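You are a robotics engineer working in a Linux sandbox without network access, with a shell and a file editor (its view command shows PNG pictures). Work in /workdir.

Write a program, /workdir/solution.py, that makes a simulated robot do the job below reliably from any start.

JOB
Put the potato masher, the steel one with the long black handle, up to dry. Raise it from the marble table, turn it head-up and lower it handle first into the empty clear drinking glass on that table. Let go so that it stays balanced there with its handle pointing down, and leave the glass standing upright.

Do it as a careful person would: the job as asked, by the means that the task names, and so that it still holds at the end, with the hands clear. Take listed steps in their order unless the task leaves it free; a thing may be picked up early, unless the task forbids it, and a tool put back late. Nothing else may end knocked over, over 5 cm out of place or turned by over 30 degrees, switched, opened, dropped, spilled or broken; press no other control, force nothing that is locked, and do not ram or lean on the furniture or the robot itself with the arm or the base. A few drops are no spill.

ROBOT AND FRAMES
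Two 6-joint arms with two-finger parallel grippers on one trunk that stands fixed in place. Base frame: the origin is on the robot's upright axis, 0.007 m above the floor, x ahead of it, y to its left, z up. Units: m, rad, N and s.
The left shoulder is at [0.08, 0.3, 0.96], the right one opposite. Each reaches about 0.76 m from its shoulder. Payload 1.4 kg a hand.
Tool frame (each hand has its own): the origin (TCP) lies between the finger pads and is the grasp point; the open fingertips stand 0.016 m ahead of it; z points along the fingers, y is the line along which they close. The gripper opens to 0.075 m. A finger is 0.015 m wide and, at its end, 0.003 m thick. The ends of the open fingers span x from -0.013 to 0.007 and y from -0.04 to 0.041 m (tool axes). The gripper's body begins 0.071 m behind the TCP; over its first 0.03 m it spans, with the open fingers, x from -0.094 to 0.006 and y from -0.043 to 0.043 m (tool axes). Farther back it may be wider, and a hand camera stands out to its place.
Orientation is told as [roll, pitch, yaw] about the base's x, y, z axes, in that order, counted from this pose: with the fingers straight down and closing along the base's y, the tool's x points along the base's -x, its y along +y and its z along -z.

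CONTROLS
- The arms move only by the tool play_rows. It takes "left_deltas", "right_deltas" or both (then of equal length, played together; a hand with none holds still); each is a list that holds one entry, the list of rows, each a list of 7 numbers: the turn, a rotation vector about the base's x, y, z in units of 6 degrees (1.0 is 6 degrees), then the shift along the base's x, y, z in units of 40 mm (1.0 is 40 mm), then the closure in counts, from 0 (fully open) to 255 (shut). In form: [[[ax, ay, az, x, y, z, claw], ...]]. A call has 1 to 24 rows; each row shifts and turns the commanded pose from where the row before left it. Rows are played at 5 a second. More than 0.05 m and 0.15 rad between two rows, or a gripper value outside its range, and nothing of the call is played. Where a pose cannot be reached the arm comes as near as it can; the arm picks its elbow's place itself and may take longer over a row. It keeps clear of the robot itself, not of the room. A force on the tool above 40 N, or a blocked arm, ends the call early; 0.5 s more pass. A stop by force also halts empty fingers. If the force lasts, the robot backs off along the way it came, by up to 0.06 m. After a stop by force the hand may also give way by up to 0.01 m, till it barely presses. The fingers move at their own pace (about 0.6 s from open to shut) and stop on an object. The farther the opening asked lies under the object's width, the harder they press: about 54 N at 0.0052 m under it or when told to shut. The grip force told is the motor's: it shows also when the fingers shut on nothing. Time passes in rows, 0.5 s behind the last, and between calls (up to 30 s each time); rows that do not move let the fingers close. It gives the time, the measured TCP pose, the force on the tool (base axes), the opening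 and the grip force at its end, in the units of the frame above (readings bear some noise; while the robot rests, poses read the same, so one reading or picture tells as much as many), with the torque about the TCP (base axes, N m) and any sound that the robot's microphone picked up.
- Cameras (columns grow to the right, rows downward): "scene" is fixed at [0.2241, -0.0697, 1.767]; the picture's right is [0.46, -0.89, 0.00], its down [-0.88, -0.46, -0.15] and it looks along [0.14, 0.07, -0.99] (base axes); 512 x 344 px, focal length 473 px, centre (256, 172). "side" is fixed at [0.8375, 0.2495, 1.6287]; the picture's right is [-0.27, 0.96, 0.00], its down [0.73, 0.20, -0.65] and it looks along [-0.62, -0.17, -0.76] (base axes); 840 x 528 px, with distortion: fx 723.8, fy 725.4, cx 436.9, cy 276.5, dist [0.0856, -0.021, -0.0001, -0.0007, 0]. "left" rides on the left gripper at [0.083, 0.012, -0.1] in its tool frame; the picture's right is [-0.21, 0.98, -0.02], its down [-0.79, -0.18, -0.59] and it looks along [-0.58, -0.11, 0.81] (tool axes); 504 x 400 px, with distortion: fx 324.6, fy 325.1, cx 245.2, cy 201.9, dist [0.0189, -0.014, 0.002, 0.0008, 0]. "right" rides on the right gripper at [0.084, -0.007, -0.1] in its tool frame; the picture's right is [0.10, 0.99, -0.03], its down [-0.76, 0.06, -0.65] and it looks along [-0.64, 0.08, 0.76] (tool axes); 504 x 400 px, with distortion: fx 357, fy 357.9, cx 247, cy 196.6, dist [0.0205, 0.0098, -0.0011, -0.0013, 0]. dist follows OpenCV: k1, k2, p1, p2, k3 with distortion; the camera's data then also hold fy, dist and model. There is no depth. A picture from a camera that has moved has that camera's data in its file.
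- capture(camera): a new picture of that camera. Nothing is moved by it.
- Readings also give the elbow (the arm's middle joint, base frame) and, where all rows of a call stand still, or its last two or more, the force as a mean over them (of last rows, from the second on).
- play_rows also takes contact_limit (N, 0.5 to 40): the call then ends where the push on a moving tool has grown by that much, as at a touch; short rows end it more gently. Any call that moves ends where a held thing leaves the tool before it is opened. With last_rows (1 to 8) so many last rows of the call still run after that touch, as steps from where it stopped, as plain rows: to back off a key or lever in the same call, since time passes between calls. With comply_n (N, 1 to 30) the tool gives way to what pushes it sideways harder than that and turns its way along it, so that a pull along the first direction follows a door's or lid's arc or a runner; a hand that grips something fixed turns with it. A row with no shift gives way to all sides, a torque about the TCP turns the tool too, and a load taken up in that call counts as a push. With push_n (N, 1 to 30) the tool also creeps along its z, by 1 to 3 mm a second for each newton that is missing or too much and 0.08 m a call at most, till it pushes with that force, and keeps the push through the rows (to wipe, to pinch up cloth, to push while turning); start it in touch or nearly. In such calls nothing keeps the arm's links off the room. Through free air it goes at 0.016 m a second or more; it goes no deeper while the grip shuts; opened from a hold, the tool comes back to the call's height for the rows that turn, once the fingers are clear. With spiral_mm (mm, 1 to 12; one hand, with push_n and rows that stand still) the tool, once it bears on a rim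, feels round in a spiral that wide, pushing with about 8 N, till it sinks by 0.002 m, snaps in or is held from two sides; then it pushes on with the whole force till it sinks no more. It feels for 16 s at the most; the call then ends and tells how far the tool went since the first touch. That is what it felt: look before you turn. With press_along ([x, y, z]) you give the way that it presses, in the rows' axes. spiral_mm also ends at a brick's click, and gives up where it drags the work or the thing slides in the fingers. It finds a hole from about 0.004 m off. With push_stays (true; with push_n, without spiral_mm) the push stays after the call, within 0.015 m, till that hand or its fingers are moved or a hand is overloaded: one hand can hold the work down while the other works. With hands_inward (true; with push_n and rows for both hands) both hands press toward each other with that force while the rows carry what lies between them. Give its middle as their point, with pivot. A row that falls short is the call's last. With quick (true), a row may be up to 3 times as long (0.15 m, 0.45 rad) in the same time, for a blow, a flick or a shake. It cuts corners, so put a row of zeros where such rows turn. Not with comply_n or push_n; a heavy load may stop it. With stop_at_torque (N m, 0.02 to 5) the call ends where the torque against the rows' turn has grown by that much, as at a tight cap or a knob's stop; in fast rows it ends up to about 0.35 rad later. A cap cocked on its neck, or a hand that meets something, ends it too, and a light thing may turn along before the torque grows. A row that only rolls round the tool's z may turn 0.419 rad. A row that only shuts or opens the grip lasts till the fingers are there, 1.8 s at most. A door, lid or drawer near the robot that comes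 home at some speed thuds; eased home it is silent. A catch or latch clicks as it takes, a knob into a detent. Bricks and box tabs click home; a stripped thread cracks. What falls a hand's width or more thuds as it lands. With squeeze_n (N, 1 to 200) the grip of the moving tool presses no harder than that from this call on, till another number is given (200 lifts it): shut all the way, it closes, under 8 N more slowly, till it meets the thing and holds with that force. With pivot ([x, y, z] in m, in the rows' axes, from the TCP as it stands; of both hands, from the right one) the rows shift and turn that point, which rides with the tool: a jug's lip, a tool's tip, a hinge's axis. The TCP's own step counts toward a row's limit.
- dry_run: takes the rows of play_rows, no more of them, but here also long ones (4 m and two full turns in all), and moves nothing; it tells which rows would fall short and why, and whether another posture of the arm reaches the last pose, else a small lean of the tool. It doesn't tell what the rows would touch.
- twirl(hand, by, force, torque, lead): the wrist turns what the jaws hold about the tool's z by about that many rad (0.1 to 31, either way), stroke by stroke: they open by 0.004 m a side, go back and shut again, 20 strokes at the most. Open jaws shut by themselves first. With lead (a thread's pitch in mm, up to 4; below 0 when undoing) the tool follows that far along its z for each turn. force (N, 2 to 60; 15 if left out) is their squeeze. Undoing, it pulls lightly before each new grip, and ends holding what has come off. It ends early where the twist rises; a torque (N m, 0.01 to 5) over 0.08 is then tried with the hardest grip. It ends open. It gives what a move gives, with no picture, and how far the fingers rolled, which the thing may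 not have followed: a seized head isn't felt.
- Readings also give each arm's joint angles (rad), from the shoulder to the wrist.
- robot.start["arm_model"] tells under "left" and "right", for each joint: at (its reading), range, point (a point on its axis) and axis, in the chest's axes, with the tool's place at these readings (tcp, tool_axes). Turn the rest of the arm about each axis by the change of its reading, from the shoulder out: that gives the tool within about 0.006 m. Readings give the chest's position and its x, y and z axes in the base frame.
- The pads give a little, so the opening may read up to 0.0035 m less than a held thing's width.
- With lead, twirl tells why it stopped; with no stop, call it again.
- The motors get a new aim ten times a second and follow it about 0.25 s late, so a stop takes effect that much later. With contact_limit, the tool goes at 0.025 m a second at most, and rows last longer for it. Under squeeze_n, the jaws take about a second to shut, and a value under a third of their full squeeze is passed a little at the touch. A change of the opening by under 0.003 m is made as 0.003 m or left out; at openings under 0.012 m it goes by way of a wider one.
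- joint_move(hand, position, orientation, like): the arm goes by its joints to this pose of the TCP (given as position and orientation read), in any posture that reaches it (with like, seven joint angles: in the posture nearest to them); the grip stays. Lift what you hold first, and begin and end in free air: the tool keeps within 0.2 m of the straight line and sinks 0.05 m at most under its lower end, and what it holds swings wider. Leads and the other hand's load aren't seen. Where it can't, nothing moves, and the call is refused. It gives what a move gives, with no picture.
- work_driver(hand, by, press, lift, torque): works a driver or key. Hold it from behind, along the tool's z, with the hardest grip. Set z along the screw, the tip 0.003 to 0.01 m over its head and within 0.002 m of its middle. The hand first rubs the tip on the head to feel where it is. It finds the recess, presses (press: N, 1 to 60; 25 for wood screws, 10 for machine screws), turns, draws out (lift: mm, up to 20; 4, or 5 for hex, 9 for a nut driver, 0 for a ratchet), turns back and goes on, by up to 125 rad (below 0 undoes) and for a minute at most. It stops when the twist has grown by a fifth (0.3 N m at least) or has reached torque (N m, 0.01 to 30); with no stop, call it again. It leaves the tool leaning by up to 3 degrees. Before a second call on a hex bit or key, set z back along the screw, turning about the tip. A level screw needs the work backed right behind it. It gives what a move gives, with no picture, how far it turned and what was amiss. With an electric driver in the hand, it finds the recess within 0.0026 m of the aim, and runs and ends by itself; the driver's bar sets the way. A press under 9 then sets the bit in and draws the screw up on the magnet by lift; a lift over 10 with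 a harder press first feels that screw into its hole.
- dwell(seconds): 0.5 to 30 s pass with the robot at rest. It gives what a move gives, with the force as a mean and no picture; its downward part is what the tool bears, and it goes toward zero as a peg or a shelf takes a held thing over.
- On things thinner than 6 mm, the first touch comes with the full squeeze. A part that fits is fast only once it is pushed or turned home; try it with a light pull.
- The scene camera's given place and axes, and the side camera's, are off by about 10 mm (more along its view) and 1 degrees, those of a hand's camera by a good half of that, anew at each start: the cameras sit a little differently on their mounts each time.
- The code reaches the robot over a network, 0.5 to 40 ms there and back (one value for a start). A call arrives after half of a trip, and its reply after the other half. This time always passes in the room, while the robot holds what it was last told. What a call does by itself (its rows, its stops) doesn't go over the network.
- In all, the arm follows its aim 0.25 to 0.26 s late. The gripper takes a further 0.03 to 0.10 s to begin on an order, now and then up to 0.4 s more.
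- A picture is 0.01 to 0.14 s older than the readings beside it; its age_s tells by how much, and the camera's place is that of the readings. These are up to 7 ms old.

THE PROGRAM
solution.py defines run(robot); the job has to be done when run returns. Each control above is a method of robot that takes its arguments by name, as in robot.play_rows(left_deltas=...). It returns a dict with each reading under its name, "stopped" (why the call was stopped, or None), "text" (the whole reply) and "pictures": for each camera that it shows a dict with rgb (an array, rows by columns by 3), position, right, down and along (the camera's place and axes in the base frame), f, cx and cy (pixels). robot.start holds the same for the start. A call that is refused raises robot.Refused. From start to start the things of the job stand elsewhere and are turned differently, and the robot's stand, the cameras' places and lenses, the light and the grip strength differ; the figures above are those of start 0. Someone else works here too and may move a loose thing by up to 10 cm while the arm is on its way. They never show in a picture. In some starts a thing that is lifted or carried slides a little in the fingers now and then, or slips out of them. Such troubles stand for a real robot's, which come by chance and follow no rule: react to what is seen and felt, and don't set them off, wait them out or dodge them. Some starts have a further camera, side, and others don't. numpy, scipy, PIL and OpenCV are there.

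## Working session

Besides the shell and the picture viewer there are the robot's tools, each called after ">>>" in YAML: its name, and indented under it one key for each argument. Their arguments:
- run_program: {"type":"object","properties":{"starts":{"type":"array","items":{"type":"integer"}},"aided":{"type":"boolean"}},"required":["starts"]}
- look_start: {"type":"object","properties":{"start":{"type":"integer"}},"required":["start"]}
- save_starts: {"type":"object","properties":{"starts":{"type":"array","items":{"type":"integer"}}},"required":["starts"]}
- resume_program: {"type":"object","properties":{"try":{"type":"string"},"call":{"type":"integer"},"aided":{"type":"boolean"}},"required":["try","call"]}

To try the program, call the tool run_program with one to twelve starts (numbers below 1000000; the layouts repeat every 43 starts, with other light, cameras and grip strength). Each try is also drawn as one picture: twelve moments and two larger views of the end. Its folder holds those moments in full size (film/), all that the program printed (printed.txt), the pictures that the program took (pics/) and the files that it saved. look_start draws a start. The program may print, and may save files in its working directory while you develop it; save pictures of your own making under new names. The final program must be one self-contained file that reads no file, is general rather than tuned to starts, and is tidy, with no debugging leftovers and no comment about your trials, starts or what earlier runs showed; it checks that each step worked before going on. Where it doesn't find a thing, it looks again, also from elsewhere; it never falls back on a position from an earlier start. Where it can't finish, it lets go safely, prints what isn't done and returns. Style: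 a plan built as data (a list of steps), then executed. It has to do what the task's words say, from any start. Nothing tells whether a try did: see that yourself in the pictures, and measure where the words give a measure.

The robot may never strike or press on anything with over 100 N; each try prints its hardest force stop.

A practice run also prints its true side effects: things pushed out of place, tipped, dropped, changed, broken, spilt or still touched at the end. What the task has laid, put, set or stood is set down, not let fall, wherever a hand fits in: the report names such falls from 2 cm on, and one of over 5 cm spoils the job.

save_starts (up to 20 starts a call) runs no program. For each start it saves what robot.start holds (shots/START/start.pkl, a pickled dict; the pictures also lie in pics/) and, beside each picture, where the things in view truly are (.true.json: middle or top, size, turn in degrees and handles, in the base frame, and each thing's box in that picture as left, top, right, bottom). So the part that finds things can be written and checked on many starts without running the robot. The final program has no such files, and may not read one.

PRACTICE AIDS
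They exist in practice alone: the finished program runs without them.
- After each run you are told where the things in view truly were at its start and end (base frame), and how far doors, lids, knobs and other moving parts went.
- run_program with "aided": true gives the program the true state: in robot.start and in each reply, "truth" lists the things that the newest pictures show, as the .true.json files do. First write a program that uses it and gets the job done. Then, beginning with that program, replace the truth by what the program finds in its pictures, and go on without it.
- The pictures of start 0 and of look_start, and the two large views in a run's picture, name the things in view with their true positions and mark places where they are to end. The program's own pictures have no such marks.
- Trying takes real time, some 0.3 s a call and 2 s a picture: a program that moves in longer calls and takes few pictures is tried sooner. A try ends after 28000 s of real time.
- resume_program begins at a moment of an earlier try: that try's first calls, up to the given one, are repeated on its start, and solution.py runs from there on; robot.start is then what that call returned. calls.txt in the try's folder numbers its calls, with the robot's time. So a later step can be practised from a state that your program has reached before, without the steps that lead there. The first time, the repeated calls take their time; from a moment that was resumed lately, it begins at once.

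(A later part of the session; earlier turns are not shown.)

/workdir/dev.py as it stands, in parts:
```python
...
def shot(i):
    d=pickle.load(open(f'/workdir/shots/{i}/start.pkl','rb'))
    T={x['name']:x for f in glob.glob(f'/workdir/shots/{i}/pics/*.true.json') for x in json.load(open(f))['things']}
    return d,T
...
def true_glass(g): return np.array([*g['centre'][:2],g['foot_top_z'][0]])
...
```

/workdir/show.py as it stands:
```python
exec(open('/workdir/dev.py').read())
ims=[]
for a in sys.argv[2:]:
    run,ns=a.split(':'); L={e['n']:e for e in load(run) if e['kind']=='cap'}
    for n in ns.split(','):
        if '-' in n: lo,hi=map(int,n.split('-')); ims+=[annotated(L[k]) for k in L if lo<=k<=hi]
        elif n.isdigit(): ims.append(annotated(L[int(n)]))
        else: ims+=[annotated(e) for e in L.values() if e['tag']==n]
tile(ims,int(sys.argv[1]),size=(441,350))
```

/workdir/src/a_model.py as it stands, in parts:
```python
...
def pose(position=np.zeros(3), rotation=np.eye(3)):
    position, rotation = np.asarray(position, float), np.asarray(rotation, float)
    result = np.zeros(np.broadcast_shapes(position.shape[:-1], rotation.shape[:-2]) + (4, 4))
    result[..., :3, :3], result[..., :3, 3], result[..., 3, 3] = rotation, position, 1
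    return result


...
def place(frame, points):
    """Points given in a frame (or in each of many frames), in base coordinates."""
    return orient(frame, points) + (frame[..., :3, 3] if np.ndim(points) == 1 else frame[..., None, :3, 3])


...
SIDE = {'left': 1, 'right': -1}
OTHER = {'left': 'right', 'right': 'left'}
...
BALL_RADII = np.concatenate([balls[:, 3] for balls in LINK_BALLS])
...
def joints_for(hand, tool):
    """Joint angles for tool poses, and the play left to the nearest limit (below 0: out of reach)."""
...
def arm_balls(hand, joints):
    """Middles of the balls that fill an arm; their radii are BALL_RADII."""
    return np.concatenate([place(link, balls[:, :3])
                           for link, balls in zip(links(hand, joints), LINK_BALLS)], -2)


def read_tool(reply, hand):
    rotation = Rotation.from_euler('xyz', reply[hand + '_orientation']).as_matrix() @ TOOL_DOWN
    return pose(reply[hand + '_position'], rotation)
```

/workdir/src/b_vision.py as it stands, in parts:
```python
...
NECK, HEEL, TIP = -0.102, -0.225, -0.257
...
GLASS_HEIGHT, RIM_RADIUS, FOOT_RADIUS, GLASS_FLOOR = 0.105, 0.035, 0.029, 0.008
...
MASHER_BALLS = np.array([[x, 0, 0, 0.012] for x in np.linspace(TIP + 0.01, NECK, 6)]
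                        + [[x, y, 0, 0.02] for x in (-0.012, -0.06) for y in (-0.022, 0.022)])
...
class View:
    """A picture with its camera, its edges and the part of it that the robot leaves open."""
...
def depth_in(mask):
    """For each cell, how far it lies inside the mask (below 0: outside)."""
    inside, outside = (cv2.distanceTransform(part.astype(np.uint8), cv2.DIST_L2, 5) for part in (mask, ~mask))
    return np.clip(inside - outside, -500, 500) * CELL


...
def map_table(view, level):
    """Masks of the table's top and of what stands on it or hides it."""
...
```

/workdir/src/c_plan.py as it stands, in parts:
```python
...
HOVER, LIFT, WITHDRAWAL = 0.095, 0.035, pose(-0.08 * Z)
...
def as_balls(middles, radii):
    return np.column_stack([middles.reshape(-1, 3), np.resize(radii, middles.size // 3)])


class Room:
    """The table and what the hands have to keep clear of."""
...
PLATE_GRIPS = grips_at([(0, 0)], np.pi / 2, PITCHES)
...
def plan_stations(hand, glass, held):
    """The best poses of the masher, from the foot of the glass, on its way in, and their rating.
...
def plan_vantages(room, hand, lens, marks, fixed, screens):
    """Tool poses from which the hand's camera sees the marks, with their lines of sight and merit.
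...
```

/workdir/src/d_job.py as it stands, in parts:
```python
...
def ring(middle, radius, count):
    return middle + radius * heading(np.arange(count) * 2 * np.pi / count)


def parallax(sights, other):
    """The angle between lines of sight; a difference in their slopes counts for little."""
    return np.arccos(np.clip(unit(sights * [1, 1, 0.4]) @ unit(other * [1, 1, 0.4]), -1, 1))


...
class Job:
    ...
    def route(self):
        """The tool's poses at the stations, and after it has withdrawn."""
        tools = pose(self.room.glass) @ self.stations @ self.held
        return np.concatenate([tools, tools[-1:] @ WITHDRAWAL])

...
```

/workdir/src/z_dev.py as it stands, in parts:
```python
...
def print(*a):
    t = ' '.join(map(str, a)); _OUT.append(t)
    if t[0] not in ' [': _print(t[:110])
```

```bash
cd /workdir && sed -n 80,140p runs/031_start11/trace.txt; python show.py 4 031_start11:centre; cat src/a_model.py
```

```text
[162 t=220] clear_view
[164 t=227] survey
   lying 0.84
   glass [([491, -237, 779], 0.82), ([487, -239, 773], 0.7)]
[165 t=227] approach
   masher [507 -64 789] yaw -47 right at [0 0] tilt 20 roll 0 skew 0 ease 1.00 direct
   fit 0.67 [0.49 0.86] moved [-1  1 -2]
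   head 0.86
   fit 0.58 [0.36 0.81] moved [3 0 0]
   head 0.88
[172 t=239] take
   touch 2
   width 0.0025 51.3
[186 t=252] check_hold
   fit 0.54 [0.2  0.55] moved [-3  4 -4]
   head 0.90
[188 t=253] upend
[190 t=261] centre
   glass [([510, -248, 769], 0.72), ([511, -294, 772], 0.47)]
   fit 0.72 [0.92 0.6 ] moved [-1 -8 10]
   fit 0.87 [0.93 0.61] moved [0 2 1]
   fit 0.72 [0.81 0.37] moved [0 1 0]
   glass [([511, -248, 770], 0.71), ([511, -247, 770], 0.68)]
   fit 0.71 [0.81 0.37] moved [ -9  18 -22]
   fit 0.74 [0.84 0.36] moved [-2  3  0]
   fit 0.67 [0.78 0.27] moved [0 3 1]
   agree [-9  8 11] discord 0.4 parallax 19
Could not centre its handle over the glass: the handle and the glass are not to be seen together.
   touch 5
Not done: centre its handle over the glass; lower the handle into the glass; set it on the floor of the glass; let go; draw the hand away; see that it stands in the upright glass; draw the arms clear.
"""Stand the potato masher, handle down, in the drinking glass.

The masher is taken by its plate, which holds it square to the fingers. Where the plate is out of
reach, the masher is first drawn closer by its handle. One hand carries it; the camera of the other
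guides the handle into the glass. Poses are 4 x 4 matrices in the base frame; units are m and rad.
"""
import copy
import itertools
from collections import namedtuple

import cv2
import numpy as np
from scipy.spatial import KDTree
from scipy.spatial.transform import Rotation

X, Y, Z = np.eye(3)
rad = np.radians
norm = np.linalg.norm


class Setback(Exception):
    """A step did not work."""


class Slip(Setback):
    """The masher has left the fingers."""


# ---------------------------------------------------------------- geometry

def turn(vector):
    """Rotation matrices of rotation vectors."""
    vector = np.asarray(vector, float)
    angle = norm(vector, axis=-1)[..., None, None] / np.pi
    cross = np.cross(np.eye(3), vector[..., None, :])
    return np.eye(3) + np.sinc(angle) * cross + 0.5 * np.sinc(angle / 2) ** 2 * cross @ cross


def about(axis, angle):
    return turn(np.asarray(angle, float)[..., None] * axis)


def pose(position=np.zeros(3), rotation=np.eye(3)):
    position, rotation = np.asarray(position, float), np.asarray(rotation, float)
    result = np.zeros(np.broadcast_shapes(position.shape[:-1], rotation.shape[:-2]) + (4, 4))
    result[..., :3, :3], result[..., :3, 3], result[..., 3, 3] = rotation, position, 1
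    return result


def inverse(frame):
    return np.linalg.inv(frame)


def orient(frame, directions):
    return np.asarray(directions, float) @ np.swapaxes(frame[..., :3, :3], -1, -2)


def place(frame, points):
    """Points given in a frame (or in each of many frames), in base coordinates."""
    return orient(frame, points) + (frame[..., :3, 3] if np.ndim(points) == 1 else frame[..., None, :3, 3])


def unit(vector):
    return vector / (norm(vector, axis=-1, keepdims=True) + 1e-12)


def heading(angle):
    return about(Z, angle)[..., 0]


def bearing_of(vector):
    return np.arctan2(vector[..., 1], vector[..., 0])


def turn_between(first, second):
    """Rotation vector that takes the first pose's axes to the second's."""
    return Rotation.from_matrix(second[..., :3, :3] @ np.swapaxes(first[..., :3, :3], -1, -2)).as_rotvec()


def blend(first, second, shares):
    """Poses on the straight way between two poses."""
    shares = np.asarray(shares)[:, None]
    return pose(first[:3, 3] + shares * (second - first)[:3, 3],
                turn(shares * turn_between(first, second)) @ first[:3, :3])


def grid(*axes):
    """All combinations of the given values, one flat array for each axis."""
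    return [values.ravel() for values in np.meshgrid(*axes, indexing='ij')]


# ---------------------------------------------------------------- the robot

SIDE = {'left': 1, 'right': -1}
OTHER = {'left': 'right', 'right': 'left'}
SHOULDER = {hand: np.array([0.06, 0.3 * side, 0.96]) for hand, side in SIDE.items()}
SHOULDER_LINK, UPPER_ARM, FOREARM, WRIST_LINK = 0.02, 0.264, np.array([0.245, 0, 0.06]), 0.074
WRIST_TO_TOOL = pose([0.1662, 0, -0.044], about(Y, np.pi / 2))
JOINT_LOW = np.array([-1.4, -1.536, 0.035, -1.536, -1.536, -2.059])
JOINT_HIGH = np.array([1.4, 2.059, 3.054, 1.536, 1.536, 2.059])
TOOL_DOWN = np.diag([-1.0, 1.0, -1.0])
BEAM_MIDDLE, BEAM_HALF = np.array([0.075, 0, 0.862]), np.array([0.115, 0.41, 0.032])
POST_MIDDLE, POST_RADIUS = np.array([-0.02, 0]), 0.04
FINGERTIP, WIDE_OPEN, GRASP_OPENING = 0.016, 0.075, 0.052
FINGER_CORNERS = np.array([[0.004, -0.002, 0.018], [-0.008, -0.002, 0.018], [0.006, 0.006, 0.018],
                           [-0.1, -0.003, -0.06], [0.008, -0.003, -0.07], [0.008, 0.042, -0.058]])
PALM_CORNERS = np.array([[x, y, -0.058] for x in (-0.1, 0.01) for y in (-0.06, 0.06)])


def hand_balls(opening):
    """Balls (x, y, z, radius) that fill the hand and its camera."""
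    finger = np.array([[-0.07, 0.024, -0.066, 0.018], [-0.04, 0.022, -0.053, 0.019], [-0.008, 0.022, -0.055, 0.019],
                       [-0.028, 0.013, -0.028, 0.012], [-0.004, 0.013, -0.024, 0.012], [-0.003, 0.003, 0.006, 0.01]])
    half = np.vstack([finger + [0, opening / 2, 0, 0], [[-0.075, 0.03, -0.08, 0.028], [-0.015, 0.03, -0.08, 0.028]]])
    middle = [[-0.044, 0, -0.175, 0.036], [-0.044, 0, -0.125, 0.036], [0.02, 0, -0.12, 0.02],
              [0.055, 0, -0.12, 0.015], [0.088, 0, -0.116, 0.022]]
    return np.vstack([middle, half, half * [1, -1, 1, 1]])


GRASPING_HAND = hand_balls(GRASP_OPENING)
LINK_BALLS = [np.array([[0, 0, 0.09, 0.045], [0, 0, 0.18, 0.045], [0, 0, 0.264, 0.06]]),
              np.array([[0.04, 0, 0.05, 0.055], [0.11, 0, 0.06, 0.042], [0.18, 0, 0.06, 0.042], [*FOREARM, 0.045]]),
              np.array([[0.03, 0, 0.04, 0.04], [0.074, 0, 0.045, 0.04]]),
              hand_balls(WIDE_OPEN)]
BALL_RADII = np.concatenate([balls[:, 3] for balls in LINK_BALLS])


def links(hand, joints):
    """Poses of the upper arm, the forearm, the wrist and the tool."""
    swing, shoulder, elbow, pitch, yaw, roll = np.moveaxis(np.asarray(joints, float), -1, 0)
    upper = pose(SHOULDER[hand], about(Z, swing)) @ pose(SHOULDER_LINK * X, about(Y, shoulder))
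    fore = upper @ pose(UPPER_ARM * Z, about(Y, elbow - np.pi / 2))
    wrist = fore @ pose(FOREARM, about(Y, pitch))
    return upper, fore, wrist, wrist @ pose(WRIST_LINK * X, about(Z, yaw) @ about(X, roll)) @ WRIST_TO_TOOL


def joints_for(hand, tool):
    """Joint angles for tool poses, and the play left to the nearest limit (below 0: out of reach)."""
    wrist = tool @ inverse(WRIST_TO_TOOL)
    x, y, z = np.moveaxis(wrist[..., :3, 3] - SHOULDER[hand], -1, 0)
    swing = np.arctan2(y, x)
    local = about(Z, -swing) @ wrist[..., :3, :3]
    slope = np.arctan2(-local[..., 2, 0], local[..., 0, 0])
    yaw = np.arcsin(np.clip(local[..., 1, 0], -1, 1))
    roll = np.arctan2(-local[..., 1, 2], local[..., 1, 1])
    out = np.hypot(x, y) - WRIST_LINK * np.cos(slope) - SHOULDER_LINK
    up = z + WRIST_LINK * np.sin(slope)
    a, b, span = UPPER_ARM, norm(FOREARM), np.hypot(out, up)
    c = np.clip(span, 0.05, a + b - 1e-6)
    shoulder = np.pi / 2 - np.arctan2(up, out) - np.arccos((a * a + c * c - b * b) / (2 * a * c))
    elbow = np.pi - np.arccos((a * a + b * b - c * c) / (2 * a * b)) + np.arctan2(FOREARM[2], FOREARM[0])
    joints = np.stack([swing, shoulder, elbow, slope - shoulder - elbow + np.pi / 2, yaw, roll], -1)
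    play = np.minimum(joints - JOINT_LOW, JOINT_HIGH - joints).min(-1)
    return joints, np.minimum(play, 10 * (a + b - span))


def arm_balls(hand, joints):
    """Middles of the balls that fill an arm; their radii are BALL_RADII."""
    return np.concatenate([place(link, balls[:, :3])
                           for link, balls in zip(links(hand, joints), LINK_BALLS)], -2)


def read_tool(reply, hand):
    rotation = Rotation.from_euler('xyz', reply[hand + '_orientation']).as_matrix() @ TOOL_DOWN
    return pose(reply[hand + '_position'], rotation)
```

View /workdir/tmp/a.png

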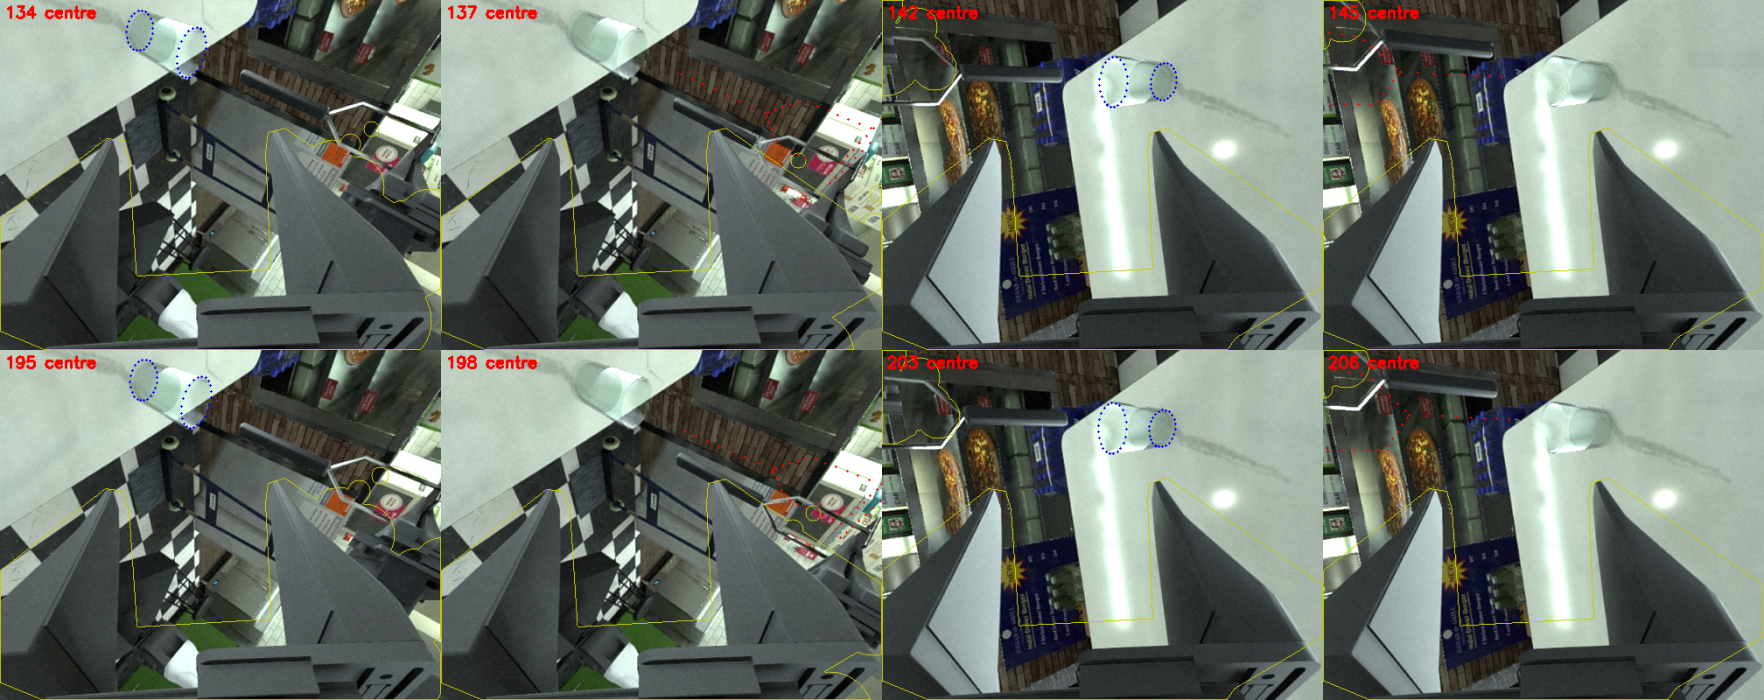

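```bash
cd /workdir && cat dev.py | head -60; cat tmp/t7.py; cat ed.py; cat build.sh exp2.sh
```

```text
import pickle,json,glob,time,sys,os
src=''.join(open(f).read() for f in sorted(glob.glob('/workdir/src/[a-e]_*.py')))
exec(compile(src,'core','exec'))
np.set_printoptions(precision=3,suppress=True,linewidth=200)
def shot(i):
    d=pickle.load(open(f'/workdir/shots/{i}/start.pkl','rb'))
    T={x['name']:x for f in glob.glob(f'/workdir/shots/{i}/pics/*.true.json') for x in json.load(open(f))['things']}
    return d,T
def true_masher(m):
    return pose(m['centre'],about(Z,rad(m['yaw']))@about(Y,-rad(m['tilt'])))@pose(.128*X)
def true_glass(g): return np.array([*g['centre'][:2],g['foot_top_z'][0]])
def draw_masher(im,v,M,col=(0,0,255)):
    P=np.vstack([HEAD_LINES[:,:3],np.linspace(HEEL,NECK,8)[:,None]*X])
    for u in v.project(place(M,P)): cv2.circle(im,tuple(int(round(a)) for a in u),1,col,-1)
def draw_glass(im,v,g,col=(255,0,0)):
    o=heading(np.linspace(0,6.28,24))
    for u in v.project(np.vstack([g+o*FOOT_RADIUS,g+o*RIM_RADIUS+Z*GLASS_HEIGHT])): cv2.circle(im,tuple(int(round(a)) for a in u),0,col,-1)
def tile(ims,n,out='/workdir/tmp/a.png',size=None):
    if size: ims=[cv2.resize(i,size,interpolation=cv2.INTER_AREA) for i in ims]
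    while len(ims)%n: ims.append(np.zeros_like(ims[0]))
    cv2.imwrite(out,np.vstack([np.hstack(ims[k:k+n]) for k in range(0,len(ims),n)]))
def label(im,t): cv2.putText(im,str(t),(5,20),0,0.6,(0,0,255),2); return im
def load(run):
    L=pickle.load(open(glob.glob(f'/workdir/runs/{run}/log.pkl')[0],'rb'))
    for e in L:
        if e['kind']=='cap': e['pic']['rgb']=cv2.imdecode(e['pic']['rgb'],1)
    return L
def view_of(e):
    return View(e['camera'],e['pic'],e['readings'],1. if e['camera'] in('scene','side') else .2 if e['tag']=='approach' else .42)
def annotated(e):
    v=view_of(e); im=e['pic']['rgb'][...,::-1].copy(); im=cv2.convertScaleAbs(im,alpha=200/max(np.percentile(im,90),60))
    cv2.drawContours(im,cv2.findContours((v.open<.5).astype(np.uint8),cv2.RETR_LIST,cv2.CHAIN_APPROX_NONE)[0],-1,(0,200,200),1)
    if e.get('masher'):
        m=e['masher'][-1] if e['tag']!='survey' else max(e['masher'],key=lambda m:m[1]); v.frame=m[4]; draw_masher(im,v,m[0])
    if e.get('glass') and e['glass'][0][0]:
        o=heading(np.linspace(0,6.28,24)); g=e['glass'][0][0][0][0]; v.frame=e['glass'][0][2]
        for u in v.project(place(g,np.vstack([o*FOOT_RADIUS,o*RIM_RADIUS+Z*GLASS_HEIGHT]))): cv2.circle(im,tuple(int(round(a)) for a in u),1,(255,0,0),-1)
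    return label(im,f"{e['n']} {e['tag']}")
exec(open('/workdir/dev.py').read())
N=int(sys.argv[2]); stats={}; mode=sys.argv[3] if len(sys.argv)>3 else ''
def more(*g): 
    global SHIFT_GRIPS; SHIFT_GRIPS=Grips(*map(np.concatenate,zip(SHIFT_GRIPS,*g)))
if 'h' in mode: more(grips_at([(-0.122, 0), (-0.15, 0), (-0.18, 0), (-0.205, 0),(-.218,0)],0,[37,44],[-24,24],[0,-20,20,-35,35]))
if 'w' in mode: more(grips_at([(x,s*WIRE_SPREAD) for x in(-.035,-.06) for s in(1,-1)],0,[0,10,20,29,37,44],[-24,24,-35,35,-45,45],SKEWS))
for i in range(33):
    rng=np.random.default_rng(int(sys.argv[1])*100+i)
    d,T=shot(i)
    v=View('scene',d['pictures']['scene'],d,1.0)
    top,things=map_table(v,.76); P=map_points(.76)
    M0=laid_flat(true_masher(T['potato masher']),0); gt=true_glass(T['juice glass'])
    things[:]=False
    if 'ladle' in T:
        l=T['ladle']; Q=(P-l['centre'])@about(Z,rad(l['yaw'])); things=((abs(Q[...,0])<.155)&(abs(Q[...,1])<.015))|(np.hypot(Q[...,0]-.12,Q[...,1])<.045)
    top=depth_in(top)>-.03
    room=Room(gt[2],top,things); room.glass=gt
    for n in range(N):
      for _ in range(100):
        Mt=pose(rng.uniform(.05,.1)*heading(rng.uniform(0,6.3)))@M0
        if room.masher_clearance(Mt)>.005: break
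      txt=f'{i}.{n} h {place(Mt,-.16*X)[:2]} yaw {np.degrees(bearing_of(Mt[:3,0])):.0f} g {gt[:2]} rad {min(round(float(norm((place(Mt,-.16*X)-SHOULDER[h])[:2])),2) for h in SIDE)} clear {room.masher_clearance(Mt):.3f}'; t0=time.time()
      try:
        for k in range(4):
          g=plan_grasp(room,Mt)
          if g.spot is None: break
          txt+=f' | {g.hand[0]} x{g.held[0,3]:.2f} p{np.degrees(np.arccos(-g.held[2,2])):.0f} r{np.degrees(np.arcsin(g.held[2,1])):.0f}'; Mt=g.spot
      except Setback as e: txt+=' FAIL ease %.2f'%max(rate_grasps(room,h,Mt@SHIFT_GRIPS.skew@SHIFT_GRIPS.held).max() for h in SIDE); k='fail'
      stats[k]=stats.get(k,0)+1
      if k not in(0,1,2): print(txt,flush=True)
print(stats)
import glob
def sub(old,new,end=None):
    """replace old (or the stretch from old up to end) in the one source file that has it"""
    hits=[f for f in sorted(glob.glob('/workdir/src/*.py')) if old in open(f).read()]
    assert len(hits)==1,(hits,old)
    s=open(hits[0]).read(); assert s.count(old)==1,(s.count(old),old)
    i=s.index(old); j=s.index(end,i) if end else i+len(old)
    open(hits[0],'w').write(s[:i]+new+s[j:])
#!/bin/sh
# ./build.sh dev | final
cd /workdir
if [ "$1" = final ]; then cat src/[a-e]_*.py > solution.py; else cat src/[a-e]_*.py src/z_dev.py > solution.py; fi
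python -c "import solution" && (python -m pyflakes solution.py 2>/dev/null; wc -l solution.py)
#!/bin/sh
cd /workdir; cat src/[a-e]_*.py src/z_dev.py $1 > solution.py; python -c "import solution"
```

```bash
cd /workdir && cat src/b_vision.py
```

```text
# ---------------------------------------------------------------- the things

# The masher's frame lies in the middle of its plate: x points from the handle to the head, y along
# the plate's long side. The black grip runs from NECK to HEEL; the masher bears on its TIP.
NECK, HEEL, TIP = -0.102, -0.225, -0.257
HANDLE_ENDS, HANDLE_HALF = np.array([HEEL * X, NECK * X]), np.array([0, 0.009, 0.006])
PLATE_HALF_LENGTH, PLATE_HALF_WIDTH, WIRE_SPREAD, WIRE_BEND = 0.04, 0.02, 0.035, -0.072
LYING = pose(0.021 * Z, about(Y, -rad(4)))
# The glass's frame lies in the middle of its foot.
GLASS_HEIGHT, RIM_RADIUS, FOOT_RADIUS, GLASS_FLOOR = 0.105, 0.035, 0.029, 0.008


def stroke(start, end, count):
    """Points along a line, each followed by the line's direction."""
    start, end = np.array(start, float), np.array(end, float)
    points = start + (np.arange(count)[:, None] + 0.5) / count * (end - start)
    return np.hstack([points, np.tile(unit(end - start), (count, 1))])


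MASHER_BALLS = np.array([[x, 0, 0, 0.012] for x in np.linspace(TIP + 0.01, NECK, 6)]
                        + [[x, y, 0, 0.02] for x in (-0.012, -0.06) for y in (-0.022, 0.022)])
HEAD_LINES = np.vstack([line for s in (1, -1) for line in (
    stroke([0, -PLATE_HALF_LENGTH, s * PLATE_HALF_WIDTH], [0, PLATE_HALF_LENGTH, s * PLATE_HALF_WIDTH], 7),
    stroke([0, s * WIRE_SPREAD, 0], [WIRE_BEND, s * WIRE_SPREAD, 0], 7),
    stroke([WIRE_BEND, s * WIRE_SPREAD, 0], [NECK, 0, 0], 5))])


def lying(x, y, level, yaw):
    """Poses of the masher as it lies on a table of this height, with its plate over (x, y)."""
    return pose(np.stack(np.broadcast_arrays(x, y, level), -1), about(Z, yaw)) @ LYING


def laid_flat(masher, kept):
    """The masher's pose without stray tilt; the point of its axis at x = kept stays where it is."""
    flat = lying(0, 0, 0, bearing_of(masher[:3, 0]))
    return pose(place(masher, kept * X) - place(flat, kept * X)) @ flat


# ---------------------------------------------------------------- pictures

UNSEEN = 0.2  # the support that a hidden part of a model counts for


def blurred(image, sigma):
    return cv2.GaussianBlur(image, (0, 0), sigma)


def disc(radius):
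    return cv2.getStructuringElement(cv2.MORPH_ELLIPSE, (2 * int(radius) + 1,) * 2)


def camera_frame(picture):
    axes = np.array([picture['right'], picture['down'], picture['along']], float)
    return pose(picture['position'], Rotation.from_matrix(axes.T).as_matrix())


def log_colour(picture):
    return np.log(np.asarray(picture['rgb'], np.float32) + 12)


class View:
    """A picture with its camera, its edges and the part of it that the robot leaves open."""

    def __init__(self, name, picture, readings, distance):
        self.name, self.picture, self.readings, self.distance = name, picture, readings, distance
        self.frame, self.is_level = camera_frame(picture), name not in SIDE
        self.focal = np.array([picture['f'], picture.get('fy', picture['f'])])
        self.centre = np.array([picture['cx'], picture['cy']]) - 0.5
        self.distortion = picture.get('dist', np.zeros(5))
        sigma = max(0.8, 0.001 * self.focal[0] / distance)
        colour = log_colour(picture)
        self.light = blurred(colour.mean(2), sigma)
        self.green = blurred(colour[..., 1] - colour[..., 0], 1.5 * sigma)
        tensor = 0
        for channel in (self.light, 1.5 * self.green):
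            dx, dy = cv2.Sobel(channel, -1, 1, 0) / 8, cv2.Sobel(channel, -1, 0, 1) / 8
            tensor = tensor + np.dstack([dy * dy - dx * dx, -2 * dx * dy, dx * dx + dy * dy])
        tensor = blurred(tensor, 0.9 * sigma)
        self.contrast = np.sqrt(tensor[..., 2])
        self.grain = np.percentile(self.contrast[self.light >= np.median(self.light)], 35)
        self.edges = tensor[..., :2] / (tensor[..., 2:] + np.float32((2 * self.grain) ** 2 + 1e-7))
        self.open = self.left_open(name, readings)

    @property
    def eye(self):
        return self.frame[:3, 3]

    def against(self, other):
        """This view, white where it agrees with another one from the same place and dark where it differs."""
        here, there = (blurred(log_colour(view.picture), 0.9) for view in (self, other))
        there += np.median(here - there, (0, 1))
        excess = np.maximum(here - cv2.dilate(there, disc(1)), cv2.erode(there, disc(1)) - here)
        shade = 255 * np.exp(-3 * norm(np.maximum(excess, 0) + 0.1 * np.abs(here - there), axis=2, keepdims=True))
        changes = View(self.name, {**self.picture, 'rgb': np.repeat(shade, 3, 2)}, self.readings, self.distance)
        changes.frame = self.frame
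        return changes

    def sharpened(self):
        """This view with its edges thinned to their ridges, for the last touch to a fit."""
        view = copy.copy(self)
        view.edges = self.edges * (self.contrast / (cv2.dilate(self.contrast, disc(3)) + 1e-9))[..., None] ** 2
        return view

    def level_by(self, glass):
        """Turn the camera so that the glass, seen in this pose, stands upright. Returns the glass's spot."""
        righting = pose(self.eye, glass[:3, :3].T) @ pose(-self.eye)
        self.frame, self.is_level = righting @ self.frame, True
        return place(righting, glass[:3, 3])

    def left_open(self, name, readings):
        mask = np.ones(self.light.shape, np.float32)
        solids = []
        for hand in SIDE:
            tool = read_tool(readings, hand)
            if hand == name:
                finger = FINGER_CORNERS + readings[hand + '_width'] / 2 * Y
                solids += [place(tool, solid) for solid in (finger, finger * [1, -1, 1], PALM_CORNERS)]
                continue
            balls = arm_balls(hand, joints_for(hand, tool)[0])
            depths = (balls - self.eye) @ self.frame[:3, 2]
            for (u, v), depth, radius in zip(self.project(balls), depths, BALL_RADII):
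                if depth > 0.08:
                    cv2.circle(mask, (int(u), int(v)), int(radius * self.focal[0] / depth), 0, -1)
        for solid in solids:
            cv2.fillConvexPoly(mask, cv2.convexHull(self.project(solid).astype(np.int32)), 0)
        return mask

    def project(self, points):
        local = (points - self.eye) @ self.frame[:3, :3]
        depth = np.maximum(local[..., 2], 1e-3)
        x, y = local[..., 0] / depth, local[..., 1] / depth
        k1, k2, p1, p2, k3 = self.distortion
        r2 = np.minimum(x * x + y * y, 2)
        gain = 1 + r2 * (k1 + r2 * (k2 + r2 * k3)) + np.clip(2 * (p1 * y + p2 * x), -0.1, 0.1)
        return np.stack([x * gain + p2 * r2, y * gain + p1 * r2], -1) * self.focal + self.centre

    @staticmethod
    def sample(image, pixels):
        rows = pixels.reshape(-1, pixels.shape[-2], 2).astype(np.float32)
        parts = [cv2.remap(image, rows[k:k + 30000], None, cv2.INTER_LINEAR) for k in range(0, len(rows), 30000)]
        return np.concatenate(parts).reshape(pixels.shape[:-1] + image.shape[2:])

    def at(self, image, points):
        return self.sample(image, self.project(points))

    def line_support(self, points, directions):
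        """How well the picture's edges run along the given directions at the given points, up to 1."""
        pixels = self.project(points)
        du, dv = np.moveaxis(unit(self.project(points + 1e-3 * directions) - pixels), -1, 0)
        edges = self.sample(self.edges, pixels)
        support = np.maximum(edges[..., 0] * (du * du - dv * dv) + edges[..., 1] * 2 * du * dv, -0.3)
        return (UNSEEN + (support - UNSEEN) * self.sample(self.open, pixels)).mean(-1)

    def dark_support(self, inside, outside):
        """How much darker the picture is at the inner points than at the outer ones, up to 1."""
        inside, outside = self.project(inside), self.project(outside)
        seen = (self.sample(self.open, inside) > 0.99) & (self.sample(self.open, outside) > 0.99)
        step = self.sample(self.light, outside) - self.sample(self.light, inside)
        return np.where(seen, np.tanh(step / 0.45), UNSEEN).mean(-1)

    def masher_support(self, mashers):
        """Support for the handle and for the head of a masher in each of these poses."""
        axis = mashers[:, None, :3, 0]
        spine = place(mashers, np.linspace(HEEL + 0.005, NECK - 0.005, 10)[:, None] * X)
        across = unit(np.cross(axis, spine - self.eye))
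        half = norm(across @ mashers[:, :3, :3] * HANDLE_HALF, axis=-1, keepdims=True)
        near = np.cross(axis, across[:, :1]) * np.sign(((self.eye - spine[:, :1]) * axis).sum(-1, keepdims=True))
        end = spine[:, :1] - 0.005 * axis + near * norm(near @ mashers[:, :3, :3] * HANDLE_HALF, axis=-1, keepdims=True)
        steps = np.array([[0.003], [0.007]]) * axis
        handle = 0.15 * self.dark_support(end + steps, end - steps)
        handle += 0.05 * self.dark_support(spine[:, -1:], spine[:, -1:] + 0.016 * axis)
        for side in (across, -across):
            handle += 0.25 * self.dark_support(spine, spine + side * (half + 0.005))
            handle += 0.15 * self.line_support(spine + side * half, axis)
        return handle, self.line_support(place(mashers, HEAD_LINES[:, :3]), orient(mashers, HEAD_LINES[:, 3:]))

    def head_match(self, masher):
        """Support for as much of the masher's head as is in view."""
        share = self.at(self.open, place(masher, HEAD_LINES[:, :3])).mean()
        return UNSEEN + (self.masher_support(masher[None])[1][0] - UNSEEN) / max(share, 0.5)

    def glass_support(self, glasses):
        """Support for the glass in each of these poses: for its rim, sides, foot and tint."""
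        to_eye = place(inverse(glasses), self.eye)
        bearing = bearing_of(to_eye)[:, None]
        flare = (RIM_RADIUS - FOOT_RADIUS) / GLASS_HEIGHT
        edge = np.arccos(np.clip((FOOT_RADIUS + flare * to_eye[:, 2:])
                                 / (norm(to_eye[:, :2], axis=1, keepdims=True) + 1e-6), -1, 1))

        def wall(angles, heights, beyond=0.0):
            angles, heights = np.broadcast_arrays(bearing + angles, heights)
            out = np.stack([np.cos(angles), np.sin(angles), 0 * angles], -1)
            heights = heights[..., None]
            return place(glasses, out * (FOOT_RADIUS + flare * heights + beyond) + heights * Z), out

        flanks, levels = edge * np.repeat([1, -1], 8), np.tile(np.linspace(0.1, 0.9, 8), 2) * GLASS_HEIGHT
        points, out = wall(np.linspace(0, 2 * np.pi, 28, endpoint=False), GLASS_HEIGHT)
        support = 0.48 * self.line_support(points, orient(glasses, np.cross(Z, out)))
        points, out = wall(flanks, levels)
        support += 0.27 * self.line_support(points, orient(glasses, Z + flare * out))
        points, out = wall(edge * np.linspace(-1, 1, 14), np.tile([0, 0.0065], 7))
        support += 0.15 * self.line_support(points, orient(glasses, np.cross(Z, out)))
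        inner, outer = (self.at(self.green, wall(flanks[:, ::2], levels[::2], beyond)[0])
                        for beyond in (-0.012, 0.012))
        return support + 0.1 * np.tanh(np.median(inner - outer, axis=-1) / 0.03)

    def glass_symmetry(self, glasses):
        """How well the two sides of the glass mirror each other in each of these poses, up to 1."""
        heights, beyond = grid(np.linspace(0, 0.09, 10), np.linspace(-0.009, 0.006, 16))
        radii = FOOT_RADIUS + heights * (RIM_RADIUS - FOOT_RADIUS) / GLASS_HEIGHT + beyond
        aside = radii[:, None] * unit(np.cross(Z, place(inverse(glasses), self.eye)))[:, None]
        sides = [self.at(self.light, place(glasses, heights[:, None] * Z + side)) for side in (aside, -aside)]
        left, right = np.diff(np.reshape(sides, (2, -1, 10, 16)))
        return (2 * (left * right).sum(-1) / ((left ** 2 + right ** 2).sum(-1) + 8e-4)).mean(-1)


def climb(support, spread, count=500, rounds=9, shrink=0.62):
    """Offsets of about the given spread that have the best support, and that support."""
    random = np.random.default_rng(0)
    spread = np.asarray(spread, float)
    best = np.zeros((1, len(spread)))
    for k in range(rounds):
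        size = count * 3 if k == 0 else count
        steps = shrink ** k * random.standard_normal((size, len(spread)))
        trials = np.vstack([best, best[random.integers(len(best), size=size)] + steps])
        scores = support(trials * spread) - 0.004 * (trials ** 2).sum(1)
        best = trials[np.argsort(-scores)[:12]]
    return best[0] * spread, scores.max()


def sight_axes(view, point):
    """Directions across and along the line of sight to a point, as rows."""
    along = unit(point - view.eye)
    across = unit(np.cross(view.frame[:3, 1], along))
    return np.array([across, np.cross(along, across), along])


def fit_glass(view, guess, support, spread):
    """The pose of the glass near a guess, and its support. Seen from a hand, it may seem tilted."""
    middle = place(guess, 0.7 * GLASS_HEIGHT * Z)
    axes = sight_axes(view, middle)

    def moved(offsets):
        return pose(middle + offsets[..., :3] @ axes, turn(offsets[..., 3:] @ [X, Y])) @ pose(-middle) @ guess

    scales = [0.6, 0.6, 2.4, 0, 0] if view.is_level else [1, 1, 5, 15, 15]
    offset, best = climb(lambda offsets: support(moved(offsets)), spread * np.array(scales), 300)
    return moved(offset), best


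def fit_masher(views, guess, shift, tilt, pivot=-0.11, head_share=0.5, count=500):
    """The masher's pose near a guess, and its support.

    It is shifted across and along the first view, and tilted about its own axes through the pivot.
    """
    middle = guess @ pose(pivot * X)
    axes = sight_axes(views[0], middle[:3, 3])

    def moved(offsets):
        return pose(offsets[..., :3] @ axes) @ middle @ pose(rotation=turn(offsets[..., 3:])) @ pose(-pivot * X)

    def support(offsets):
        mashers = moved(offsets)
        handle, head = np.mean([view.masher_support(mashers) for view in views], 0)
        return handle + head_share * (head - handle)

    offset, best = climb(support, [*shift, *tilt], count)
    return moved(offset), best


# ---------------------------------------------------------------- the table seen from above

CELL = 0.003
MAP_X, MAP_Y = np.arange(0.0, 1.15, CELL), np.arange(-0.8, 0.8, CELL)


def map_points(level):
    x, y = np.meshgrid(MAP_X, MAP_Y, indexing='ij')
    return np.dstack([x, y, np.full_like(x, level)])


def look_up(field, points):
    rows = np.clip(np.rint((points[..., 0] - MAP_X[0]) / CELL).astype(int), 0, len(MAP_X) - 1)
    columns = np.clip(np.rint((points[..., 1] - MAP_Y[0]) / CELL).astype(int), 0, len(MAP_Y) - 1)
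    return field[rows, columns]


def depth_in(mask):
    """For each cell, how far it lies inside the mask (below 0: outside)."""
    inside, outside = (cv2.distanceTransform(part.astype(np.uint8), cv2.DIST_L2, 5) for part in (mask, ~mask))
    return np.clip(inside - outside, -500, 500) * CELL


def peaks(scores, count, apart=0.04):
    """Cells of the highest separate peaks of a map."""
    scores = scores.astype(np.float32)
    for _ in range(count):
        cell = np.unravel_index(scores.argmax(), scores.shape)
        if scores[cell] <= 0:
            return
        yield cell
        cv2.circle(scores, (int(cell[1]), int(cell[0])), int(apart / CELL), 0, -1)


def map_table(view, level):
    """Masks of the table's top and of what stands on it or hides it."""
    points = map_points(level)
    contrast = np.where(view.at(view.open, points) > 0.5, view.at(view.contrast, points), 1)
    smooth = cv2.morphologyEx((contrast < 0.04).astype(np.uint8), cv2.MORPH_OPEN, disc(3))
    _, labels = cv2.connectedComponents(cv2.erode(smooth, disc(5)))
    brightness = np.bincount(labels.ravel(), np.exp(2 * view.at(view.light, points)).ravel())
    if len(brightness) < 2:
        raise Setback('the table is not to be seen')
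    bare = cv2.dilate((labels == 1 + brightness[1:].argmax()).astype(np.uint8), disc(6))
    top = cv2.fillConvexPoly(np.zeros_like(bare), cv2.convexHull(cv2.findNonZero(bare)), 1) > 0
    covered = (depth_in(top) > 0.015) & (bare == 0)
    return top, covered & (depth_in(covered & (contrast > 0.085)) > -0.015)


def find_lying_masher(view, level, region):
    """The best match for the masher lying in a region of the map, and its support."""
    points = map_points(level)
    seen = (view.at(view.open, points) > 0.99) & region
    light = view.at(view.light, points)
    if not seen.any():
        return None, 0.0
    dark = np.clip(cv2.morphologyEx(light, cv2.MORPH_BLACKHAT, disc(0.018 / CELL)) / 0.6, 0, 1) * seen
    x, y = np.meshgrid(*[np.arange(-25, 26) * CELL] * 2, indexing='ij')
    yaws, length = rad(np.arange(0, 180, 5)), NECK - HEEL
    responses = []
    for yaw in yaws:
        along, across = np.abs(x * np.cos(yaw) + y * np.sin(yaw)), np.abs(y * np.cos(yaw) - x * np.sin(yaw))
        bar = (along < length / 2) & (across < 0.007)
        flanks = (along < length / 2 + 0.01) & (np.abs(across - 0.019) < 0.004)
        responses.append(cv2.filter2D(dark, -1, bar / bar.sum() - flanks / flanks.sum()))
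    best = None, 0.0
    response = np.max(responses, 0)
    for cell in peaks(response * (response > max(0.25, 0.6 * response.max())), 3):
        bar_yaw = yaws[np.argmax([each[cell] for each in responses])]
        for yaw in (bar_yaw, bar_yaw + np.pi):
            guess = lying(*(points[cell] - (NECK + HEEL) / 2 * heading(yaw)), yaw)
            match = fit_masher([view], guess, (0.005, 0.005, 0.012), rad([2, 2, 2.5]))
            best = max(best, match, key=lambda each: each[1])
    return best


def find_standing_masher(view, foot):
    """The best match for the masher standing in the glass, and its support."""
    bearing, lean, spin = grid(rad(np.arange(0, 360, 6)), rad([0, 12, 20, 24, 28]), rad(np.arange(0, 180, 20)))
    axes = about(Z, bearing) @ about(Y, lean - np.pi / 2) @ about(X, spin)
    guesses = pose(foot + GLASS_FLOOR * Z - 0.052 * lean[:, None] * heading(bearing), axes) @ pose(-TIP * X)
    guess = guesses[np.argmax(np.dot([0.7, 0.3], view.masher_support(guesses)))]
    return fit_masher([view], guess, (0.004, 0.004, 0.006), rad([12, 3, 3]), -0.16, 0.3)


def find_glasses(view, level, region, count):
    """Matches for the glass in a region of the map, with their support, the best first."""
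    points = map_points(level)
    region = region & (view.at(view.open, points + 0.7 * GLASS_HEIGHT * Z) > 0.5)
    scores = np.zeros(region.shape)
    if region.any():
        scores[region] = view.glass_support(pose(points[region]))
    matches = [fit_glass(view, pose(points[cell]), view.glass_support, 0.005) for cell in peaks(scores, count, 0.02)]
    return sorted(matches, key=lambda match: -match[1])
```

```bash
cd /workdir && cat > tmp/v1.py <<'EOF'
exec(open('/workdir/dev.py').read())
for i in range(33):
    d,T=shot(i)
    v=View('scene',d['pictures']['scene'],d,1.0)
    top,things=map_table(v,.76); gt=true_glass(T['juice glass']); things[:]=False
    top=depth_in(top)>-.03
    room=Room(gt[2],top,things); room.glass=gt
    lenses={h:(View(h,d['pictures'][h],d,1),read_tool(d,h)) for h in SIDE}
    txt=f'{i} {gt[:2]}'
    for hand in SIDE:
        rs=[plan_stations(hand,gt,held) for held in PLATE_GRIPS.held]
        k=np.argmax([r[1]*p for r,p in zip(rs,PLATE_GRIPS.poise)]); held=PLATE_GRIPS.held[k]; st,r=rs[k]
        if r<0: continue
        tools=pose(gt)@st@held; route=np.concatenate([tools,tools[-1:]@WITHDRAWAL]); masher=pose(gt)@st[0]
        balls=lambda t: as_balls(arm_balls(hand,joints_for(hand,t)[0]),BALL_RADII)
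        marks=np.vstack([ring(gt,.05,6),ring(gt+GLASS_HEIGHT*Z,.055,8),ring(place(masher,HEEL*X),.04,8),ring(place(masher,NECK*X),.03,6)])
        fixed=np.vstack([balls(route[0]),as_balls(place(masher,MASHER_BALLS[:,:3]),MASHER_BALLS[:,3]+.01)])
        t,s,m=plan_vantages(room,OTHER[hand],lenses[OTHER[hand]],marks,fixed,balls(route))
        if not len(t): txt+=f' | {hand} {r:.2f} NONE'; continue
        good=m>m.max()-1.0
        u=np.unique(s[good].round(4),axis=0); P=np.degrees([parallax(u,x) for x in u])
        txt+=f' | {hand} {r:.2f} n {len(t)} best {m.max():.1f} par from best {np.degrees(parallax(s[good],s[m.argmax()])).max():.0f} widest {P.max():.0f}'
    print(txt,flush=True)
EOF
python tmp/v1.py
```

```text
0 [ 0.416 -0.058] | left 1.00 n 448 best 3.2 par from best 66 widest 86 | right 0.90 n 781 best 3.3 par from best 78 widest 87
1 [ 0.539 -0.138] | left 1.00 n 511 best 3.4 par from best 39 widest 68 | right 1.00 n 228 best 2.1 par from best 31 widest 49
2 [ 0.485 -0.061] | left 1.00 n 434 best 3.3 par from best 58 widest 76 | right 1.00 n 426 best 2.6 par from best 39 widest 58
3 [0.531 0.11 ] | left 1.00 n 375 best 3.2 par from best 39 widest 68 | right 1.00 n 352 best 3.0 par from best 39 widest 58
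4 [ 0.629 -0.173] | left 0.76 n 523 best 3.6 par from best 31 widest 58 | right 1.00 n 107 best 1.8 par from best 20 widest 29
5 [ 0.582 -0.201] | left 0.82 n 402 best 3.3 par from best 39 widest 58 | right 1.00 n 166 best 2.1 par from best 20 widest 31
6 [ 0.476 -0.173] | left 1.00 n 321 best 3.3 par from best 40 widest 68 | right 0.90 n 117 best 1.4 par from best 11 widest 20
7 [ 0.571 -0.057] | left 1.00 n 376 best 3.3 par from best 49 widest 78 | right 1.00 n 341 best 2.3 par from best 39 widest 49
8 [ 0.507 -0.146] | left 1.00 n 431 best 3.4 par from best 39 widest 68 | right 0.95 n 234 best 2.0 par from best 20 widest 39
9 [ 0.635 -0.103] | left 0.82 n 355 best 3.2 par from best 39 widest 58 | right 1.00 n 147 best 2.5 par from best 29 widest 39
10 [ 0.6  -0.05] | left 1.00 n 315 best 3.4 par from best 30 widest 58 | right 1.00 n 240 best 2.5 par from best 29 widest 39
11 [ 0.499 -0.238] | left 0.95 n 447 best 3.2 par from best 49 widest 78 | right 0.90 n 50 best 1.1 par from best 10 widest 19
12 [0.543 0.041] | left 1.00 n 409 best 3.2 par from best 29 widest 49 | right 1.00 n 329 best 2.9 par from best 39 widest 49
13 [0.637 0.031] | left 1.00 n 242 best 3.3 par from best 39 widest 58 | right 1.00 n 264 best 2.5 par from best 31 widest 40
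14 [ 0.461 -0.02 ] | left 1.00 n 508 best 3.2 par from best 48 widest 78 | right 1.00 n 465 best 2.8 par from best 39 widest 58
15 [ 0.499 -0.031] | left 1.00 n 490 best 3.2 par from best 48 widest 68 | right 1.00 n 376 best 2.6 par from best 39 widest 58
16 [ 0.461 -0.119] | left 1.00 n 463 best 3.3 par from best 49 widest 68 | right 0.90 n 179 best 1.6 par from best 31 widest 40
17 [0.691 0.137] | left 1.00 n 118 best 3.2 par from best 19 widest 29 | right 0.47 n 156 best 2.4 par from best 31 widest 31
18 [ 0.719 -0.103] | left 0.37 n 315 best 3.5 par from best 39 widest 58 | right 1.00 n 85 best 2.4 par from best 20 widest 20
19 [ 0.452 -0.051] | left 1.00 n 496 best 3.3 par from best 74 widest 90 | right 0.95 n 292 best 2.4 par from best 39 widest 49
20 [ 0.583 -0.045] | left 1.00 n 395 best 3.4 par from best 39 widest 68 | right 1.00 n 346 best 2.6 par from best 29 widest 39
21 [0.718 0.1  ] | left 1.00 n 97 best 3.1 par from best 19 widest 39 | right 0.41 n 100 best 2.9 par from best 19 widest 19
22 [ 0.681 -0.055] | left 0.82 n 244 best 3.1 par from best 29 widest 58 | right 1.00 n 193 best 2.7 par from best 29 widest 29
23 [ 0.47  -0.136] | left 1.00 n 401 best 3.5 par from best 31 widest 58 | right 0.90 n 179 best 1.5 par from best 20 widest 29
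24 [ 0.598 -0.113] | left 1.00 n 353 best 3.5 par from best 39 widest 58 | right 1.00 n 231 best 2.2 par from best 39 widest 39
25 [ 0.534 -0.25 ] | left 0.82 n 383 best 3.3 par from best 51 widest 58 | right 0.95 n 96 best 1.4 par from best 11 widest 20
26 [0.563 0.031] | left 1.00 n 380 best 3.2 par from best 29 widest 58 | right 1.00 n 420 best 3.0 par from best 29 widest 49
27 [ 0.582 -0.16 ] | left 0.95 n 476 best 3.4 par from best 48 widest 78 | right 1.00 n 219 best 2.4 par from best 39 widest 39
28 [0.703 0.071] | left 1.00 n 125 best 3.1 par from best 29 widest 39 | right 0.75 n 124 best 2.3 par from best 19 widest 19
29 [ 0.511 -0.206] | left 1.00 n 380 best 3.1 par from best 47 widest 67 | right 0.92 n 185 best 1.7 par from best 23 widest 31
30 [ 0.52 -0.16] | left 1.00 n 376 best 3.3 par from best 31 widest 58 | right 0.95 n 188 best 2.0 par from best 29 widest 39
31 [ 0.634 -0.131] | left 0.82 n 385 best 3.2 par from best 29 widest 49 | right 1.00 n 129 best 2.3 par from best 29 widest 39
32 [ 0.695 -0.13 ] | left 0.48 n 357 best 3.6 par from best 31 widest 49 | right 1.00 n 83 best 2.2 par from best 29 widest 29
```

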